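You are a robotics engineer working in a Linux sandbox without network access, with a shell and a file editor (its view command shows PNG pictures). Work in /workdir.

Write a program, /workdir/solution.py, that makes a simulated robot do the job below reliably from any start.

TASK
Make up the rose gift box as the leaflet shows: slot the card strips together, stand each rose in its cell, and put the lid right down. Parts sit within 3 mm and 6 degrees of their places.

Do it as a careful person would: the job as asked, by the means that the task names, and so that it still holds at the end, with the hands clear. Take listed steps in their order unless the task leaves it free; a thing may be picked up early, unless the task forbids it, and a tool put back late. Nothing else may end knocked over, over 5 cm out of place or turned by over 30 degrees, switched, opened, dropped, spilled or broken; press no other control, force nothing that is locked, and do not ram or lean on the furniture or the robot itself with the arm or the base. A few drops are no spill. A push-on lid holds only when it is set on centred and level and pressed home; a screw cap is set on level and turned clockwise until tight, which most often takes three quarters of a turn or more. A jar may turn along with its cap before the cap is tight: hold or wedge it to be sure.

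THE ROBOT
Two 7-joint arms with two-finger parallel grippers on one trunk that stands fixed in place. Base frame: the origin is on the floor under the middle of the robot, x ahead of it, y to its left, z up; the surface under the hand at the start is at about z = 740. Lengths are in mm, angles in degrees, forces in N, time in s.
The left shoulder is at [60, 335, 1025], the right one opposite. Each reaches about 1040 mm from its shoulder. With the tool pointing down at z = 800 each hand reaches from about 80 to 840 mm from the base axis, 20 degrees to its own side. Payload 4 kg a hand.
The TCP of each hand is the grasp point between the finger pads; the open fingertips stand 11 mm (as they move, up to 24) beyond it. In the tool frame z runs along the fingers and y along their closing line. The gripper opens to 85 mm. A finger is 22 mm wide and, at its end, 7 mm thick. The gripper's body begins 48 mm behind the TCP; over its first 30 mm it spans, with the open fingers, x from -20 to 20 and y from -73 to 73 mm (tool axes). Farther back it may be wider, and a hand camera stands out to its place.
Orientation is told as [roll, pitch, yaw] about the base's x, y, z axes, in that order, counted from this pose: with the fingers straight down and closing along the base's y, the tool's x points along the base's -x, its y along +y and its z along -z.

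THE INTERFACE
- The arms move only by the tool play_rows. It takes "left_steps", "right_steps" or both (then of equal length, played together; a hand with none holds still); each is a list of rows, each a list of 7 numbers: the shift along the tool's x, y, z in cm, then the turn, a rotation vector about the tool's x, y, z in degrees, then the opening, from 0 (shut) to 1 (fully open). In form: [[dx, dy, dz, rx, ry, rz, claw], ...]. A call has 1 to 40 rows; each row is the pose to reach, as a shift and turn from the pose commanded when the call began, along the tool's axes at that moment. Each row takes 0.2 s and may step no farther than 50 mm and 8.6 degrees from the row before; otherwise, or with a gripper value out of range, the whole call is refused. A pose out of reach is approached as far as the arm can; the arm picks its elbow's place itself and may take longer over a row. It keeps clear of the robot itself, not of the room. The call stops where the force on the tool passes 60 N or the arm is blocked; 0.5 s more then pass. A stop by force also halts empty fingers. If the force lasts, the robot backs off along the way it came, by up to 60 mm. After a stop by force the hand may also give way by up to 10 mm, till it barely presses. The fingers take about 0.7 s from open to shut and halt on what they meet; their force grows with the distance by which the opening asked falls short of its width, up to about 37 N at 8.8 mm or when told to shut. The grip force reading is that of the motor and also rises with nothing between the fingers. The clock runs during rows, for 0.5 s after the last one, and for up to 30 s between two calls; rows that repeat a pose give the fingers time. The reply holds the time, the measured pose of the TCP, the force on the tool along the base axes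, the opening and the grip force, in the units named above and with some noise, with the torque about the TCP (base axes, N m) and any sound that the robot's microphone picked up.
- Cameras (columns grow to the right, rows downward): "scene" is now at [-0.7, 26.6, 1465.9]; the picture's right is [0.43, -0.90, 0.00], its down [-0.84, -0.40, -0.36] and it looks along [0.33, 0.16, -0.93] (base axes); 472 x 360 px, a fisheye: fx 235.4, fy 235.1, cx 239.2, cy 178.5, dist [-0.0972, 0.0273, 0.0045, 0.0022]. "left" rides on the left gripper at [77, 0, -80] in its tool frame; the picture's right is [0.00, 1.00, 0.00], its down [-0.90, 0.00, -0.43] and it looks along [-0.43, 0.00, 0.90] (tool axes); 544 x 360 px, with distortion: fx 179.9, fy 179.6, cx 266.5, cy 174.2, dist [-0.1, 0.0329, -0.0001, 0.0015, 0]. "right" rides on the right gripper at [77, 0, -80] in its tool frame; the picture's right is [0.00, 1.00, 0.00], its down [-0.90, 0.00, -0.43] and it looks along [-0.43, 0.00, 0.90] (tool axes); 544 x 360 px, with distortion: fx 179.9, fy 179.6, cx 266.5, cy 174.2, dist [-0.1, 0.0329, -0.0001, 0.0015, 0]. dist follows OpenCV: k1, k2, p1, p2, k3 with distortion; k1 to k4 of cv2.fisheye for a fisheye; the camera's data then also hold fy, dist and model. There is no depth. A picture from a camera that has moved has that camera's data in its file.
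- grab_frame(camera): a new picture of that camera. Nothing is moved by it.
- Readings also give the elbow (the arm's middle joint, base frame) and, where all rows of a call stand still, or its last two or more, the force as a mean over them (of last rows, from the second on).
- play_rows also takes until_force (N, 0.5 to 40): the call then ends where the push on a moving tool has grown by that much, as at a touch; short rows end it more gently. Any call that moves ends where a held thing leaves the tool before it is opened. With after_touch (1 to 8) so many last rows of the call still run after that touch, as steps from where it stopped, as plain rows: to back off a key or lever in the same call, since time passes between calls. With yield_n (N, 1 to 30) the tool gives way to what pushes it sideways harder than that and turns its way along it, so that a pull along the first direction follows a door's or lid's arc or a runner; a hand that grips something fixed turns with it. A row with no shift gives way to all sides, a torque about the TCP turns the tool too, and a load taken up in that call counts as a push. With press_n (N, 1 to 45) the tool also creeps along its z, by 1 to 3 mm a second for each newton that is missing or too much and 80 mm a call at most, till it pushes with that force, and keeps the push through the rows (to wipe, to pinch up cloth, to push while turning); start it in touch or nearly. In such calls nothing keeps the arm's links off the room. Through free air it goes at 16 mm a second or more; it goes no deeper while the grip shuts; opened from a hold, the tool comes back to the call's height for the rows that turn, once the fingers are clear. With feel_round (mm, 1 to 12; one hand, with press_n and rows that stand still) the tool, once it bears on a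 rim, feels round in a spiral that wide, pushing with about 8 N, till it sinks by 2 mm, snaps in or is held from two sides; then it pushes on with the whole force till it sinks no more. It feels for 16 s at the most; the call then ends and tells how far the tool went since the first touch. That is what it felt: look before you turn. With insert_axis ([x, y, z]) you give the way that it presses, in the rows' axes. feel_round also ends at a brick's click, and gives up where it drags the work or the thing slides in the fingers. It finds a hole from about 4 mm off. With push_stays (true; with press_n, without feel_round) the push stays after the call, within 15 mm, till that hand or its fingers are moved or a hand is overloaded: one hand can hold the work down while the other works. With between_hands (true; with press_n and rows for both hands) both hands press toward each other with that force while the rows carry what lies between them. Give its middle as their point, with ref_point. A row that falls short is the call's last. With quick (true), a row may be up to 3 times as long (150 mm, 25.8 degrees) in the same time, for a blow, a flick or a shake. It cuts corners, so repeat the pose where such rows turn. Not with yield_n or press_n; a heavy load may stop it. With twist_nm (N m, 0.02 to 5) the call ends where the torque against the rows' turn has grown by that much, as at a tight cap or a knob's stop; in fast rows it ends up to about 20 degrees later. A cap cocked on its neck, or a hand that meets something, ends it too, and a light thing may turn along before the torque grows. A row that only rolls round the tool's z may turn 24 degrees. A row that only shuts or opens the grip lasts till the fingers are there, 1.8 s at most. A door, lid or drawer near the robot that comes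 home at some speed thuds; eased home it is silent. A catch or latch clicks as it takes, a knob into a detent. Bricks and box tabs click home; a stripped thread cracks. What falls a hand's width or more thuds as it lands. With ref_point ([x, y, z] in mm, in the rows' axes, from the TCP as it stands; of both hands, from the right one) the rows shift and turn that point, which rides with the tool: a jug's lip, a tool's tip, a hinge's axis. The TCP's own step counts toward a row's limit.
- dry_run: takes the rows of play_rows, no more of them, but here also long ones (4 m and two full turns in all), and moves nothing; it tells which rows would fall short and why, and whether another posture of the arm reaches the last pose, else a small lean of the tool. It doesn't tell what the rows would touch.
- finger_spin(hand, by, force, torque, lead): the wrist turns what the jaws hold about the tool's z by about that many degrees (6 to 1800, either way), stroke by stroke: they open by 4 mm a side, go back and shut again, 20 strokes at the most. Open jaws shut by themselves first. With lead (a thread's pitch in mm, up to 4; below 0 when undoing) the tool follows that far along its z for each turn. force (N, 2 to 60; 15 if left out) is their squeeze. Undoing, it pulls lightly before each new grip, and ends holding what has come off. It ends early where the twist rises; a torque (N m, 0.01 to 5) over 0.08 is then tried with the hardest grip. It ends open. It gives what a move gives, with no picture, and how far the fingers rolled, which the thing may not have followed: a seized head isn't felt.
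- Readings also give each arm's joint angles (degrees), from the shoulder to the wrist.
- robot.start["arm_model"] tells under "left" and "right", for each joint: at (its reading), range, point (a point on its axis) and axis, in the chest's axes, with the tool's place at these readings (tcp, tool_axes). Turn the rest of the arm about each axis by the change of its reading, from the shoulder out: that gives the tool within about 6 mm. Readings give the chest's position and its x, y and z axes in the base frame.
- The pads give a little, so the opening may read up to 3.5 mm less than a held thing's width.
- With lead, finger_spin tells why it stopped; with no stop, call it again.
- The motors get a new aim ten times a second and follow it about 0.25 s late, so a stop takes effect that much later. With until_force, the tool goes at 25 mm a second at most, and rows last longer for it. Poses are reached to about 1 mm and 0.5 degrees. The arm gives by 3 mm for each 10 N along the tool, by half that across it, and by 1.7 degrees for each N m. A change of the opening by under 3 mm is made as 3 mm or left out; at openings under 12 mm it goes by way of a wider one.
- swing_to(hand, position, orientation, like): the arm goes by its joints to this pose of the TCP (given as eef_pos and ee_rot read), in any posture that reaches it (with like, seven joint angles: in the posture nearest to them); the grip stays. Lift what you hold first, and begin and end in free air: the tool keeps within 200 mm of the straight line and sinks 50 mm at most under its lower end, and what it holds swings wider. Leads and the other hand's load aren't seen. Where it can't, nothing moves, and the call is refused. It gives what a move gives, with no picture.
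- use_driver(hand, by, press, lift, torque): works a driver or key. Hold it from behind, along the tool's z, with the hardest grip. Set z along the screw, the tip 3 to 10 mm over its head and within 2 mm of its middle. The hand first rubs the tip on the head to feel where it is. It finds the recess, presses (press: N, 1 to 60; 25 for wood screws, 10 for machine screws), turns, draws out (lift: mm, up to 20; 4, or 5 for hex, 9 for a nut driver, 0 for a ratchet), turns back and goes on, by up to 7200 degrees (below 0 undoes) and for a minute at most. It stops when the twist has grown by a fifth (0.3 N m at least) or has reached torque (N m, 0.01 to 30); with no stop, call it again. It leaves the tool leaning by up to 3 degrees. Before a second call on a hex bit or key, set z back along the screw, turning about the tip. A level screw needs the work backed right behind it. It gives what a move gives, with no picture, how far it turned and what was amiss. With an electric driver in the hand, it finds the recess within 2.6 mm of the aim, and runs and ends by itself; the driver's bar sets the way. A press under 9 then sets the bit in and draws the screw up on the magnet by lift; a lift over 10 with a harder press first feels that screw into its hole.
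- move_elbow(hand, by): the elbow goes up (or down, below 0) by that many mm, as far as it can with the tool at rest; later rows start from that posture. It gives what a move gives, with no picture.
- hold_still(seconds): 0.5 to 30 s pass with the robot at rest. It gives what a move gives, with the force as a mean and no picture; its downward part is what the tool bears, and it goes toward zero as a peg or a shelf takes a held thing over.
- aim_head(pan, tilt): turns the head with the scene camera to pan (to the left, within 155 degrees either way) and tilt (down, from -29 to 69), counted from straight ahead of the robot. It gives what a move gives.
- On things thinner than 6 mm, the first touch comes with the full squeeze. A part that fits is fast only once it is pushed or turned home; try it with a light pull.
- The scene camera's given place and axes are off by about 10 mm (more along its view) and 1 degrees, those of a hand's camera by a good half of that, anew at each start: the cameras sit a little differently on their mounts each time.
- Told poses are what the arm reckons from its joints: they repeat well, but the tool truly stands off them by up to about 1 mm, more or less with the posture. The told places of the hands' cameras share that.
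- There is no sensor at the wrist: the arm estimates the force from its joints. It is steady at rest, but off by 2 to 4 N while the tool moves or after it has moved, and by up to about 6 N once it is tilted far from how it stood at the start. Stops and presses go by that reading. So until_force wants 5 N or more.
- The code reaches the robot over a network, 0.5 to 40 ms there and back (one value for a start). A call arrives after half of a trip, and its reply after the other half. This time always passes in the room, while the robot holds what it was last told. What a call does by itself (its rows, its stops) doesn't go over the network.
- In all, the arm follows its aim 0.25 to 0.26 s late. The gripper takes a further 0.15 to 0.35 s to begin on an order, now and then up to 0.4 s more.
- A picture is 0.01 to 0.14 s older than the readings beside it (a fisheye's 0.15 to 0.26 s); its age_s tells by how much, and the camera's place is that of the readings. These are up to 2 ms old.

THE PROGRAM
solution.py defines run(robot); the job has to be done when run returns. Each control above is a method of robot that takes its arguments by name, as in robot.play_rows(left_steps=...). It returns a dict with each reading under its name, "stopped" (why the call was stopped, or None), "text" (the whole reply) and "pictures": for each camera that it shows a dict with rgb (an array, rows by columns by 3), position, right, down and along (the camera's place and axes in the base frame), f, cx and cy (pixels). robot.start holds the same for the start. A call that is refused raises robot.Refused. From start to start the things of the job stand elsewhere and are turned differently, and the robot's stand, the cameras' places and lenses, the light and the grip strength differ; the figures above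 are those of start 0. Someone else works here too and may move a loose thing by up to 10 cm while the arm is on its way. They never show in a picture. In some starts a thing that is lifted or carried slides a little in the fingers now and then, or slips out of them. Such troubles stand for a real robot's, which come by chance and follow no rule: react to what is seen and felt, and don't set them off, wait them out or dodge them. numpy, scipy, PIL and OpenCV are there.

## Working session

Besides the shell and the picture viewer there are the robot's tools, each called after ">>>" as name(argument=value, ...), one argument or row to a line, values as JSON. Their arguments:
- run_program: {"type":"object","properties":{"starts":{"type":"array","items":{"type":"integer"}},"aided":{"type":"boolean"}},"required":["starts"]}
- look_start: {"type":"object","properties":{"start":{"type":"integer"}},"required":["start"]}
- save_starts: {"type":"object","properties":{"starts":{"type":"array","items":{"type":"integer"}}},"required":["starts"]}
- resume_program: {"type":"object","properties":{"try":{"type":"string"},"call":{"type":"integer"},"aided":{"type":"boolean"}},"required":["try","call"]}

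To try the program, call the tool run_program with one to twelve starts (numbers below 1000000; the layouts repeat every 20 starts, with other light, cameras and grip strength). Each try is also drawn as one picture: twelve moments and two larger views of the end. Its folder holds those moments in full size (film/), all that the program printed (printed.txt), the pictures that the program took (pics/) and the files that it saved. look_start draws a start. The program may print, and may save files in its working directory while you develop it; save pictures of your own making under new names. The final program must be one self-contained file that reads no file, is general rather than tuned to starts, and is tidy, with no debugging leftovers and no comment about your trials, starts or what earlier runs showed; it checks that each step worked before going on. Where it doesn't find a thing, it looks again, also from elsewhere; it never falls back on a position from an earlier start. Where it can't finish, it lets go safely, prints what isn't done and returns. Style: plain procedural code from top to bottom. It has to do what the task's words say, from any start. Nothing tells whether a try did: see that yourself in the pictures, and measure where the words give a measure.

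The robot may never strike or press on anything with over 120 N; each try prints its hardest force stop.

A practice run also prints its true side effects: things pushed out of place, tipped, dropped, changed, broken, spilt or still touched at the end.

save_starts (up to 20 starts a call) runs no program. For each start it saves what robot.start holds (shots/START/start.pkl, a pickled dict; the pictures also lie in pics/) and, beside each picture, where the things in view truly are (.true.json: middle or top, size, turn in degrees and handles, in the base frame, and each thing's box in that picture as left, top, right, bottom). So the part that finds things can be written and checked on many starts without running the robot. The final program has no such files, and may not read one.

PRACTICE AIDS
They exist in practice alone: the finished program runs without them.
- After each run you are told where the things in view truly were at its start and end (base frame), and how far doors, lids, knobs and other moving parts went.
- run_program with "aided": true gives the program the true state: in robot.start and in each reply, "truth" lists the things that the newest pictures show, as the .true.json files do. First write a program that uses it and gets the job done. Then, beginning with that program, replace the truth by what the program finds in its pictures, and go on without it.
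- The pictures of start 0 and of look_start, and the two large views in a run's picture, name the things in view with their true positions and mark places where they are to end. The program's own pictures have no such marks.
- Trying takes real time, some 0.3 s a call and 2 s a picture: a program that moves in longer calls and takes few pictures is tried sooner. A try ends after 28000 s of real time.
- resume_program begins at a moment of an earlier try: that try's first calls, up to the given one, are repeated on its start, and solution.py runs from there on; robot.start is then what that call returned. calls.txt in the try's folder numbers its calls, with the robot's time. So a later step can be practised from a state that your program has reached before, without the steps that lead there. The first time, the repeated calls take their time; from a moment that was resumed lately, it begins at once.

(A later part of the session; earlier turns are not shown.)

View /workdir/runs/012_start2/film.png

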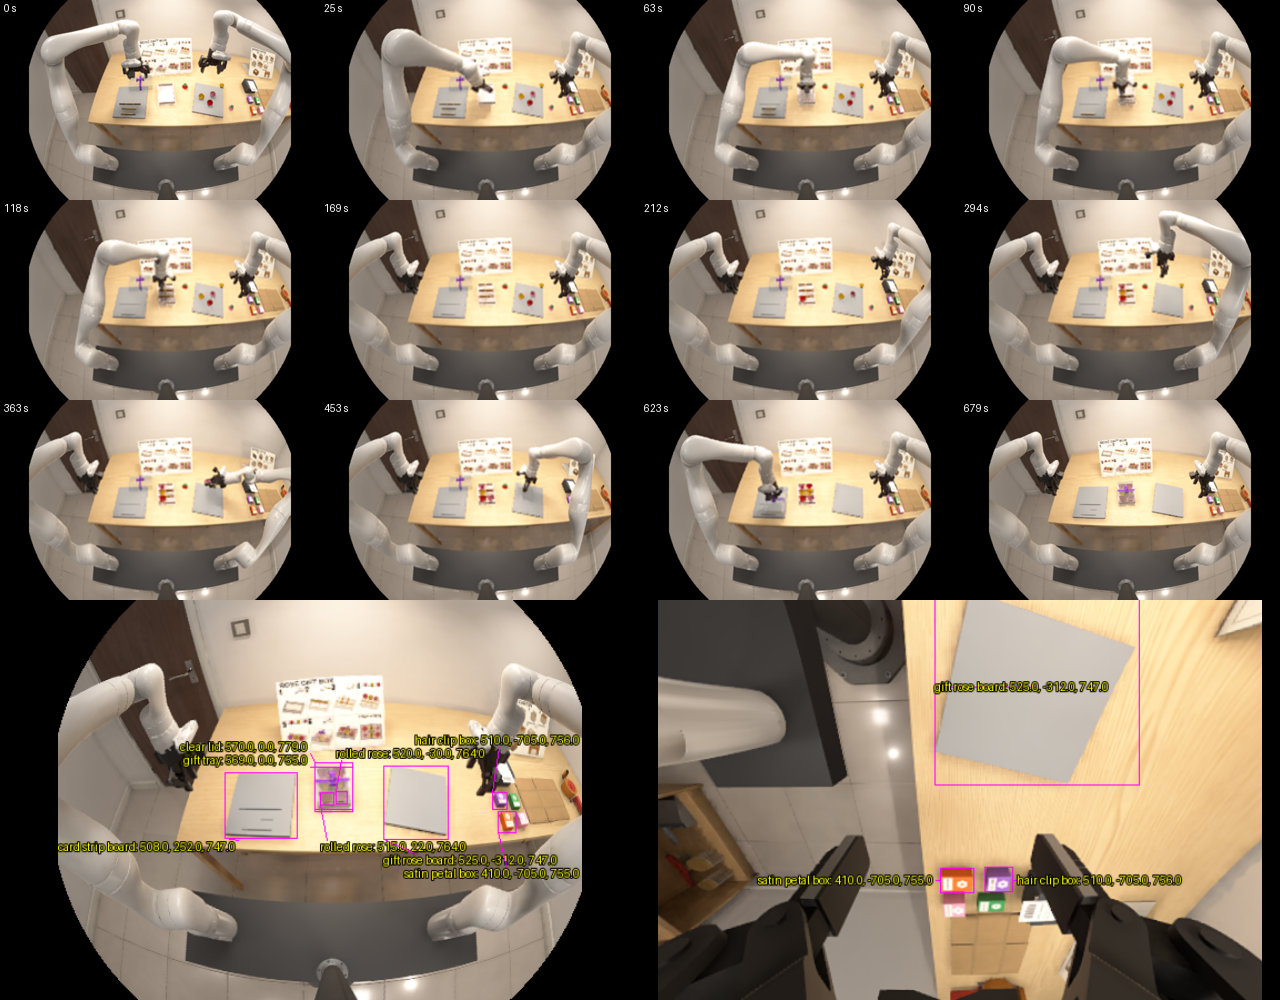

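```bash
cd /workdir && cat dev/p1.py
```

```text
"""Makes up the rose gift box: card grid, six roses, lid.

Lengths are in mm and angles in degrees. A pose is [x, y, z, roll, pitch, yaw] of a hand;
a spot is [x, y, yaw] of a thing that lies level.
"""
import cv2
import numpy as np
from scipy import ndimage
from scipy.optimize import least_squares
from scipy.spatial.transform import Rotation

# The things.
TABLE, FLOOR, BOARD, RIM = 740., 744., 754., 770.    # heights: table, tray's floor, boards, tray's rim and strips
CREST, WALL, FLANGE = (79.45, 53.45), (80.4, 54.4), (87.2, 61.1)    # half sizes of the tray
BOARD_HALF = (130, 115)
LONG, SHORT, PITCH = 155., 102., 52.5    # lengths of the strips, pitch of the cells
CELLS = [("red", -1, 1), ("yellow", 0, 1), ("pink", 1, 1), ("pink", -1, -1), ("yellow", 0, -1), ("red", 1, -1)]
BASE = np.array([[-19.7, 12.7], [-12.3, 12]])    # a rose's outline, as rings of (height, radius)
ROSE = np.r_[BASE, [[3, 21.7], [5.6, 21.7], [12, 18.8], [18.5, 13]]]
RIBBON_WIDE, RIBBON_LONG, RIBBON_DROP = 6.85, 58.85, 44.5
LID_HIGH, KNOT_HIGH = 49.3, 21.

# The robot.
SIDE = {"left": 1, "right": -1}
POSTURE = [0, 25, -25, 90, 12, 70, 70]
WRIST, REACH = 310., 714.    # TCP to wrist; the most that is asked from shoulder to wrist
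TIP_SHUT, TIP_ROSE = 24., 22.    # fingertips beyond the TCP
CLEAR, HIGH = 880., 1030.    # TCP heights for carrying and for an overview

robot = None
now = {}    # the newest readings
aim = {}    # each hand's commanded pose
opening = {}    # each hand's commanded opening
mount = {}    # each hand camera's offset from its told place: shift and turn in its own axes
cast = {}    # each hand camera's colour cast and brightness
scene = {}    # spots of the tray, the rose board and the leaflet


# ---------------------------------------------------------------- geometry

def turn(yaw):
    c, s = np.cos(np.radians(yaw)), np.sin(np.radians(yaw))
    return np.array([[c, -s, 0], [s, c, 0], [0, 0, 1]])


def place(spot, points):
    """Points given in a thing's own frame, in the base frame."""
    return np.asarray(points, float) @ turn(spot[2]).T + [spot[0], spot[1], 0]


def local(spot, points):
    return (np.asarray(points, float) - [spot[0], spot[1], 0]) @ turn(spot[2])


def rotation(pose):
    return Rotation.from_euler("xyz", pose[3:], degrees=True).as_matrix()


def axes(pose):
    """The tool's x, y and z as columns."""
    return rotation(pose) * [-1, 1, -1]


def nearest(angle, to, period=360):
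    return angle + period * np.round((to - angle) / period)


def posed(position, matrix, yaw):
    """The pose of a position and a rotation matrix, with its yaw counted near the given one."""
    pose = np.r_[position, Rotation.from_matrix(matrix).as_euler("xyz", degrees=True)]
    pose[5] = nearest(pose[5], yaw)
    return pose


def raised(pose, by):
    return pose + np.array([0, 0, by, 0, 0, 0])


def grid(xs, ys, z):
    x, y = np.meshgrid(xs, ys, indexing="ij")
    return np.stack([x, y, np.full(x.shape, z, float)], -1)


def extent(rings, slope):
    """How far a body of rings reaches in a direction whose cosine to their axis is slope."""
    slope = np.asarray(slope)[..., None]
    return (rings[:, 0] * slope + rings[:, 1] * np.sqrt(np.maximum(1 - slope ** 2, 1e-9))).max(-1)


# ---------------------------------------------------------------- moving

def shoulder(hand):
    return np.array([60, 335 * SIDE[hand], 1025.])


def bearing(hand, point):
    return np.degrees(np.arctan2(point[1] - shoulder(hand)[1], point[0] - shoulder(hand)[0]))


def wrist_yaw(hand, point, twist):
    """The hand's yaw over a point, for a twist of the wrist; it can twist from 0 to 360."""
    return bearing(hand, point) + SIDE[hand] * twist


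def easy_yaw(hand, point, yaw, period=180):
    """Of the yaws that do the same job, the one that is well within the wrist's range."""
    return nearest(yaw, wrist_yaw(hand, point, 125), period)


def stretch(hand, pose):
    return np.linalg.norm(pose[:3] - WRIST * axes(pose)[:, 2] - shoulder(hand))


def within_reach(hand, pose, pivot=None):
    """The pose, leant toward the shoulder about pivot as far as the arm needs to reach it."""
    pose = np.array(pose, float)
    pivot = pose[:3].copy() if pivot is None else np.asarray(pivot, float)
    lean = Rotation.from_rotvec(turn(bearing(hand, pose))[:, 1] * -.25, degrees=True).as_matrix()
    for _ in range(200):
        if stretch(hand, pose) <= REACH:
            break
        pose = posed(pivot + lean @ (pose[:3] - pivot), lean @ rotation(pose), pose[5])
    return pose


def measured(hand):
    pose = np.r_[now[hand + "_eef_pos"], now[hand + "_ee_rot"]].astype(float)
    pose[5] = nearest(pose[5], aim[hand][5])
    return pose


def width(hand):
    return now[hand + "_grip_width"]


def move(hand, goal, step=40., hold=0, **options):
    """Moves a hand in a straight line. Tells whether it got there."""
    change = goal - aim[hand]
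    count = int(np.ceil(max(np.linalg.norm(change[:3]) / step, abs(change[3:]).sum() / 8.3, 1)))
    path = list(np.linspace(aim[hand], goal, count + 1)[1:]) + [np.array(goal, float)] * hold
    batch = 40 if abs(change[3:]).sum() < 150 else 18
    for first in range(0, len(path), batch):
        start, frame, part = aim[hand], axes(aim[hand]), path[first:first + batch]
        rows = [[*(pose[:3] - start[:3]) @ frame / 10,
                 *Rotation.from_matrix(frame.T @ axes(pose)).as_rotvec(degrees=True), opening[hand] / 85]
                for pose in part]
        now.update(robot.play_rows(**{hand + "_steps": np.array(rows).tolist()}, **options))
        aim[hand] = part[-1]
        miss = measured(hand) - aim[hand]
        if now["stopped"] or np.linalg.norm(miss[:3]) > 5 or abs(miss[3:]).max() > 2.5:
            aim[hand] = measured(hand)
            return False
    return True


def feel(hand, goal, step=3., force=8):
    """Moves slowly and stops at a touch. Tells how far from the goal the hand is left."""
    for _ in range(2):
        if move(hand, goal, step, until_force=force):
            break
    return np.linalg.norm(measured(hand)[:3] - goal[:3])


def grip(hand, to):
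    opening[hand] = to
    move(hand, aim[hand], hold=3)
    return width(hand)


def rise(hand, z=CLEAR, step=25.):
    if aim[hand][2] < z - 1:
        move(hand, within_reach(hand, raised(aim[hand], z - aim[hand][2])), step)


def travel(hand, goal, z=CLEAR):
    """Goes to a pose by way of a height at which nothing stands."""
    rise(hand, z)
    if goal[2] < z - 1:
        move(hand, within_reach(hand, raised(goal, z - goal[2])))
    return move(hand, goal, hold=1)


def park(hand):
    """Takes a hand up and aside, and puts its arm into the usual posture."""
    rise(hand, 950)
    pose = np.array([400, 380 * SIDE[hand], HIGH, 0, 0, 90 * SIDE[hand]])
    if abs(aim[hand][1]) < 300 and aim[hand][2] < HIGH - 20 or aim[hand][0] > 550:
        move(hand, np.r_[pose[:2], HIGH, 0, 0, aim[hand][5]])
    now.update(robot.swing_to(hand=hand, position=pose[:3].tolist(), orientation=pose[3:].tolist(), like=POSTURE))
    aim[hand] = pose


# ---------------------------------------------------------------- pictures

def camera(pic, fix=None):
    fix = mount[pic["hand"]] if fix is None else fix
    frame = np.array([pic["right"], pic["down"], pic["along"]], float).T
    return pic["position"] + frame @ fix[:3], frame @ Rotation.from_rotvec(fix[3:], degrees=True).as_matrix()


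def project(pic, points, fix=None):
    origin, frame = camera(pic, fix)
    seen = (np.asarray(points, float) - origin) @ frame
    x, y = np.moveaxis(seen[..., :2] / np.maximum(seen[..., 2:], 1), -1, 0)
    k1, k2, p1, p2, k3 = pic["dist"]
    r = x * x + y * y
    gain = 1 + r * (k1 + r * (k2 + r * k3))
    return np.stack([pic["cx"] + pic["f"] * (x * gain + 2 * p1 * x * y + p2 * (r + 2 * x * x)),
                     pic["cy"] + pic["fy"] * (y * gain + p1 * (r + 2 * y * y) + 2 * p2 * x * y)], -1)


def on_level(pic, pixels, z):
    """Where the lines of sight through these pixels meet a level plane."""
    lens = np.array([[pic["f"], 0, pic["cx"]], [0, pic["fy"], pic["cy"]], [0, 0, 1]])
    flat = cv2.undistortPointsIter(np.array(pixels, float).reshape(-1, 1, 2), lens, np.array(pic["dist"], float),
                                   None, None, (cv2.TERM_CRITERIA_COUNT, 30, 0))[:, 0]
    origin, frame = camera(pic)
    ways = np.c_[flat, np.ones(len(flat))] @ frame.T
    return origin + ways * (z - origin[2]) / ways[:, 2:]


def sample(image, pixels, outside=0.):
    where = np.clip(pixels, -9, 9999).astype(np.float32).reshape(-1, pixels.shape[-2], 2)
    values = cv2.remap(image.astype(np.float32), where, None, cv2.INTER_LINEAR, borderValue=[outside] * 4)
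    return values.reshape(pixels.shape[:-1] + image.shape[2:])


def hues(rgb):
    """Red against green and blue against green, as logarithms: shade doesn't change them."""
    light = np.log(rgb.astype(np.float32) + 6)
    return light[..., 0] - light[..., 1], light[..., 2] - light[..., 1]


def learn_cast(pic):
    """Takes a camera's colour cast and brightness from the wood of the table."""
    x, y = pic["position"][:2]
    rgb = sample(pic["rgb"], project(pic, grid(np.arange(380, 760, 4), y + np.arange(-250, 250, 4), TABLE)))
    warm, blue = hues(rgb)
    wood = (blue < -.14) & (blue > -.5) & (warm > .04) & (warm < .35) & (rgb[..., 1] > 80)
    cast[pic["hand"]] = np.median(warm[wood]) - .15, np.median(blue[wood]) + .26, np.median(rgb[wood][:, 0])


def gripper_mask(pic):
    """The pixels that the hand itself hides; with a wide margin till the camera's true place is known."""
    half, tip = pic["width"] / 2, TIP_SHUT - 13 * (pic["width"] / 85) ** 2.6
    parts = [[(x, y, z) for x in (-20, 20) for y in (-45, 45) for z in (-48, -70)]]
    for side in (-1, 1):
        finger = ((11, half, tip), (11, half + 8, tip), (11, half + 15, tip - 16), (11, half, tip - 40))
        links = ((20, half + 1, tip - 40), (14, half + 29, tip - 42), (14, 75, -68), (20, 6, -70))
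        parts += [[(x * way, side * y, z) for x, y, z in part for way in (-1, 1)] for part in (finger, links)]
    mask = np.zeros(pic["rgb"].shape[:2], np.uint8)
    for part in parts:
        pixels = project(pic, pic["pose"][:3] + np.array(part) @ axes(pic["pose"]).T)
        cv2.fillConvexPoly(mask, cv2.convexHull(np.clip(pixels, -2000, 2000).astype(np.int32)), 1)
    return ndimage.distance_transform_edt(mask == 0) < (4 if mount[pic["hand"]].any() else 16)


def sort_colours(pic):
    """Adds to a picture the colour measures and masks by which things are found."""
    red_cast, blue_cast, exposure = cast[pic["hand"]]
    smooth = cv2.GaussianBlur(pic["rgb"].astype(np.float32), (0, 0), .6)
    warm, blue = hues(smooth)
    warm, blue = warm - red_cast, blue - blue_cast
    level = pic["rgb"] / exposure * np.exp([-red_cast, 0, -blue_cast])
    pic.update(warm=warm, blue=blue, light=level.mean(-1), tan=level[..., 1] - level[..., 2])
    pic["hidden"] = gripper_mask(pic)
    pic["wood"] = (blue < -.13) & (blue > -.48) & (warm > -.02) & (warm < .32)
    pic["grey"] = (abs(blue) < .13) & (abs(warm) < .15)
    pic["purple"] = (blue > .3) & (blue > warm + .05)
    pic["green"] = warm < -.1
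    pic["yellow"] = (blue < -.58) & (warm < .7) & (warm > -.05)
    deep = (warm > .8) & (blue < .6 * warm) & ((warm > 1.15) | (blue < .1))
    pic["red"] = (warm > .55) & ndimage.binary_dilation(deep, iterations=2)
    pic["pink"] = (warm > .24) & (blue > -.1) & ~pic["purple"] & ~ndimage.binary_dilation(deep, iterations=3)
    return pic


def look(hand):
    pic = dict(robot.grab_frame(camera=hand)["pictures"][hand], hand=hand, pose=measured(hand), width=width(hand))
    if hand not in cast:
        learn_cast(pic)
    return sort_colours(pic)


def view(hand, target, distance, yaw, slant=25.5, pitch=0.):
    """The pose from which a hand's camera sees target from a distance, slant off the fingers' direction."""
    pose = np.array([0, 0, 0, 0, pitch, yaw], float)
    sight = distance * np.array([-np.sin(np.radians(slant)), 0, np.cos(np.radians(slant))])
    pose[:3] = target - axes(pose) @ (sight + [77, 0, -80])
    return within_reach(hand, pose, target)


def look_from(hand, pose):
    travel(hand, pose, min(CLEAR, pose[2]))
    return look(hand)


def overview(hand, places):
    """Pictures from high above these places."""
    pics = []
    for x, y in places:
        travel(hand, within_reach(hand, [min(x, 580), y, HIGH, 0, 0, 90 * SIDE[hand]]), 950)
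        pics.append(look(hand))
    return pics


def table_map(pics, name, xs, ys, z):
    """A measure laid out on a level plane, each place from the nearest picture that shows it; else nan."""
    points = grid(xs, ys, z)
    best, values = np.full(points.shape[:2], np.inf), np.full(points.shape[:2], np.nan)
    for pic in pics:
        pixels = project(pic, points)
        distance = np.linalg.norm(points - camera(pic)[0], axis=-1)
        better = (distance < best) & (sample(pic["hidden"], pixels, 1) == 0)
        best[better], values[better] = distance[better], sample(pic[name], pixels)[better]
    return values


def around(centre, half, step):
    return [middle + np.arange(-half, half + 1, step) for middle in centre[:2]]


def best_match(values, xs, ys, pattern, size, yaws=range(0, 180, 3)):
    """The spot where a map is highest on a pattern's inner part and lowest on its outer part, and by how much."""
    step = xs[1] - xs[0]
    steps = step * np.arange(-(size // step), size // step + 1)
    found = []
    for yaw in yaws:
        inner, outer = pattern(*np.moveaxis((grid(steps, steps, 0) @ turn(yaw))[..., :2], -1, 0))
        score = cv2.filter2D(values.astype(np.float32), -1, inner / inner.sum() - outer / outer.sum(),
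                             borderType=cv2.BORDER_REPLICATE)
        i, j = np.unravel_index(score.argmax(), score.shape)
        found.append((score[i, j], xs[i], ys[j], yaw))
    score, *spot = max(found)
    return np.array(spot, float), score


def box_pattern(half_x, half_y):
    def pattern(x, y):
        out = np.maximum(abs(x) - half_x, abs(y) - half_y)
        return (out < -2) & (out > -25), (out > 2) & (out < 14)
    return pattern


def seek(pic, image, points, along, outward, reach, ridge=False, fix=None):
    """Looks across lines of a model for the steepest rise outward, or for the brightest ridge.

    Gives the pixels found, the directions in which they were sought, and their strength (0 if none).
    """
    centre = project(pic, points, fix)
    tangent = project(pic, points + along, fix) - centre
    tangent /= np.maximum(np.linalg.norm(tangent, axis=1, keepdims=True), 1e-9)
    normal = tangent[:, ::-1] * [1, -1]
    normal *= np.where(((project(pic, points + outward, fix) - centre) * normal).sum(1) < 0, -1, 1)[:, None]
    steps = np.arange(-reach - 3, reach + 3.1, .25)
    pixels = centre[:, None] + steps[:, None] * normal[:, None]
    profile = sum(sample(image, pixels + k * tangent[:, None]) for k in range(-2, 3)) / 5
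    answer = ndimage.gaussian_filter1d(profile, 3, order=1, mode="nearest") * 4
    if ridge:
        answer = -np.gradient(answer, axis=1) * 4
    peak = answer[:, 12:-12].argmax(1) + 12
    before, top, after = (answer[np.arange(len(peak)), peak + k] for k in (-1, 0, 1))
    shift = steps[peak] + .125 * (before - after) / np.minimum(before + after - 2 * top, -1e-9)
    good = (top >= before) & (top >= after) & (sample(pic["hidden"], pixels, 1).max(1) == 0)
    return centre + np.clip(shift, -reach, reach)[:, None] * normal, normal, top * good


def misfit(pic, marks, points, fix=None):
    """How far, in pixels, points lie off the marks (point, pixel, direction) that were found for them."""
    return ((project(pic, points, fix) - marks[:, 3:5]) * marks[:, 5:7]).sum(1)


def settle(errors, start, reach):
    """A least-squares fit that lets strays count for little."""
    return least_squares(errors, start, loss="soft_l1" if reach > 3 else "cauchy", f_scale=1 if reach > 3 else .4)


# ---------------------------------------------------------------- the tray

def rectangle(half, z):
    """Points round a level rectangle, with the way along it and the way out of it at each."""
    rows = []
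    for out in np.array([[1, 0, 0], [-1, 0, 0], [0, 1, 0], [0, -1, 0]]):
        way = out[[1, 0, 2]]
        length = abs(way[:2]) @ half - 8
        rows += [(out * [*half, 0] + t * way + [0, 0, z], way, out)
                 for t in np.linspace(-length, length, 24 if out[1] else 16)]
    return [np.array(part, float) for part in zip(*rows)]


def tray_marks(pic, tray, reach, fix=None):
    """Marks on the tray's outline against the wood and, in a close search, on the crest of its rim."""
    crest, along, outward = rectangle(CREST, RIM)
    along, outward = along @ turn(tray[2]).T, outward @ turn(tray[2]).T
    edges = np.array([rectangle(*edge)[0] for edge in ((WALL, RIM), (FLANGE, FLOOR), (FLANGE, TABLE))])
    sight = place(tray, edges) - camera(pic, fix)[0]
    outline = edges[((sight * outward).sum(-1) / -sight[..., 2]).argmax(0), np.arange(len(crest))]
    marks = []
    for points, image, ridge in [(outline, "tan", False)] + [(crest, "light", True)] * (reach <= 3):
        pixel, normal, strength = seek(pic, pic[image], place(tray, points), along, outward, reach, ridge, fix)
        marks.append(np.c_[points, pixel, normal][strength > .012])
    return np.concatenate(marks)


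def spot_tray(pics, near, half):
    """The tray's rough spot: a patch of its size that is no wood and has wood all round it."""
    xs, ys = around(near, half, 3.)
    wood = np.nan_to_num(table_map(pics, "wood", xs, ys, 762), nan=.5)
    spot, score = best_match(1 - wood, xs, ys, box_pattern(85, 59), 120)
    spot[2] = nearest(spot[2], near[2], 180)
    return spot if score > .5 else None


def fit_tray(pic, near):
    """The tray's exact spot from one picture, or None."""
    tray = spot_tray([pic], near, 210)
    if tray is None:
        return None
    for reach in (7, 4, 2):
        marks = tray_marks(pic, tray, reach)
        if len(marks) < 30:
            return None
        fit = settle(lambda spot: misfit(pic, marks, place(spot, marks[:, :3])), tray, reach)
        tray = fit.x
    close, ends = abs(fit.fun) < .8, abs(marks[:, 0]) > CREST[0] - 1
    return tray if min((close & ends).sum(), (close & ~ends).sum()) >= 14 else None


def search_tray(hand):
    """Looks for the tray from high above, from one place after the other."""
    near = scene.get("tray", [560, 20, 0])
    for dx, dy in ((-40, 0), (-80, -110), (0, 110)):
        tray = spot_tray(overview(hand, [(near[0] + dx, near[1] + dy)]), near, 330)
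        if tray is not None:
            scene["tray"] = tray
            yield tray


def calibrate(hand):
    """Finds how a hand's camera truly sits, from views of the tray's rim from all sides."""
    for tray in search_tray(hand):
        pics, marks = [], []
        for twist, aside, pitch in ((35, 0, 0), (100, 0, 0), (180, 90, 0), (180, -90, 0), (180, 0, 25), (270, 0, 0)):
            yaw = wrist_yaw(hand, tray, twist)
            pic = look_from(hand, view(hand, place([*tray[:2], yaw], [0, aside, RIM]), 195, yaw, pitch=pitch))
            spot = spot_tray([pic], tray, 150)
            if spot is not None:
                pics.append(pic)
                marks.append(tray_marks(pic, spot, 7))
        if len(pics) < 5:
            continue

        def errors(x):
            return np.concatenate([misfit(pic, found, place(x[6:], found[:, :3]), x[:6])
                                   for pic, found in zip(pics, marks)] + [x[:6] / [25, 25, 40, 3, 3, 3]])

        x = settle(errors, np.r_[mount[hand], tray], 7).x
        for reach in (4, 2.5, 2):
            marks = [tray_marks(pic, x[6:], reach, x[:6]) for pic in pics]
            fit = settle(errors, x, reach)
            x = fit.x
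        if all((abs(misfit(pic, found, place(x[6:], found[:, :3]), x[:6])) < .8).sum() > 50
               for pic, found in zip(pics, marks)):
            mount[hand], scene["tray"] = x[:6], x[6:]
            return
    raise RuntimeError("the tray isn't to be found")


def find_tray(hand, yaw, height=195):
    """Measures the tray afresh with the hand at a yaw counted from the tray's own. Gives the picture."""
    for tray in (tray for trays in ([scene["tray"]], search_tray(hand)) for tray in trays):
        pic = look_from(hand, view(hand, place(tray, [0, 0, RIM]), height, easy_yaw(hand, tray, tray[2] + yaw)))
        fitted = fit_tray(pic, tray)
        if fitted is not None:
            scene["tray"] = fitted
            return pic
    raise RuntimeError("the tray isn't to be found")


# ---------------------------------------------------------------- the strips

def spot_strip(pics, length):
    """A strip's rough spot: a golden line of its length on the grey board."""
    def pattern(x, y):
        x, y = abs(x) - length / 2, abs(y)
        return (x < -2) & (y < 1.5), (x < 14) & (y < 14) & ((y > 8) | (x > 5) & (y < 3))

    xs, ys = around([520, 340], 330, 1.5)
    gold = np.clip(np.nan_to_num(table_map(pics, "blue", xs, ys, 765), nan=-1) / -.2, 0, 1)
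    spot, score = best_match(gold, xs, ys, pattern, 96)
    return spot if score > .7 else None


def strip_end(pic, spot, x, z, reach):
    """Where a strip's top edge ends, near x along spot's line; None if no end shows there."""
    way = turn(spot[2])
    pixel, _, strength = seek(pic, -pic["tan"], place(spot, [[x, 0, z]]), way[:, 1], np.sign(x) * way[:, 0], reach)
    return local(spot, on_level(pic, pixel, z))[0, 0] - .5 * np.sign(x) if strength[0] > .012 else None


def fit_strip(pic, spot, length):
    """A standing strip's exact spot, from a picture taken over its rear end; or None."""
    line = np.linspace([8 - length / 2, 0, RIM], [length / 2 - 8, 0, RIM], 24)
    for reach in (12, 3):
        pixel, normal, strength = seek(pic, pic["tan"], place(spot, line), *turn(spot[2]).T[:2], reach, ridge=True)
        marks = np.c_[line, pixel, normal][strength > .012]
        if len(marks) < 12:
            return None
        spot = settle(lambda x: np.r_[misfit(pic, marks, place(x, marks[:, :3])), local(spot, [*x[:2], 0])[0]],
                      spot, reach).x
    rear = strip_end(pic, spot, -length / 2, RIM, 14)
    if rear is None:
        return None
    spot = np.r_[place(spot, [rear + length / 2, 0, 0])[:2], spot[2]]
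    return spot if strip_end(pic, spot, length / 2, RIM, 4) is not None else None


def take_strip(length, ahead):
    """Draws a strip out of its board, held that far ahead of its middle."""
    for dx, dy in ((0, 0), (-60, 80), (40, -80), (-80, -40)):
        spot = spot_strip(overview("left", [(500 + dx, 330 + dy)]), length)
        if spot is None:
            continue
        spot[2] = easy_yaw("left", spot, spot[2])
        opening["left"] = 30
        over = np.r_[place(spot, [ahead + 6, 0, 835]), 0, 0, spot[2]]
        travel("left", over)
        spot = fit_strip(look("left"), spot, length)
        if spot is None:
            continue
        pose = np.r_[place(spot, [ahead, 0, RIM - 11 + TIP_SHUT]), 0, 0, spot[2]]
        opening["left"] = 20
        move("left", raised(pose, 22))
        if feel("left", pose) < 3 and 1 < grip("left", 0) < 5:
            move("left", raised(pose, 20), 4)
            return pose
        grip("left", 20)
    raise RuntimeError("a card strip isn't to be found")


def slot_strip(length, x, yaw):
    """Takes a strip and slots it into the tray at x along it, turned by yaw against it."""
    ahead = 8 if length == LONG else 32
    source = take_strip(length, ahead)
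    seat = source[2]
    for dx, dy in ((0, 0), (0, 0), (1, 0), (-1, 0), (0, 1.2), (0, -1.2)):
        pic = find_tray("left", yaw)
        held = measured("left")
        if width("left") < 1:
            raise RuntimeError("a card strip has slipped out of the hand")
        rear = strip_end(pic, held[[0, 1, 5]], -ahead - length / 2, held[2] - seat + RIM, 20)
        offset = ahead if rear is None else -rear - length / 2
        tray = scene["tray"]
        slot = np.r_[place(tray, [x, 0, 0])[:2], easy_yaw("left", tray, tray[2] + yaw)]
        pose = within_reach("left", np.r_[place(slot, [offset + dx, dy, seat]), 0, 0, slot[2]])
        move("left", raised(pose, 45))
        move("left", raised(pose, 30), 5, hold=1)
        if feel("left", raised(pose, -1), 2) < 3:
            grip("left", 14)
            move("left", raised(pose, 25), 8)
            return
        move("left", raised(pose, 35), 5)
    raise RuntimeError("a card strip doesn't go into its slots")


def make_grid():
    slot_strip(LONG, 0, 0)
    for x in (-PITCH / 2, PITCH / 2):
        slot_strip(SHORT, x, 90)
```

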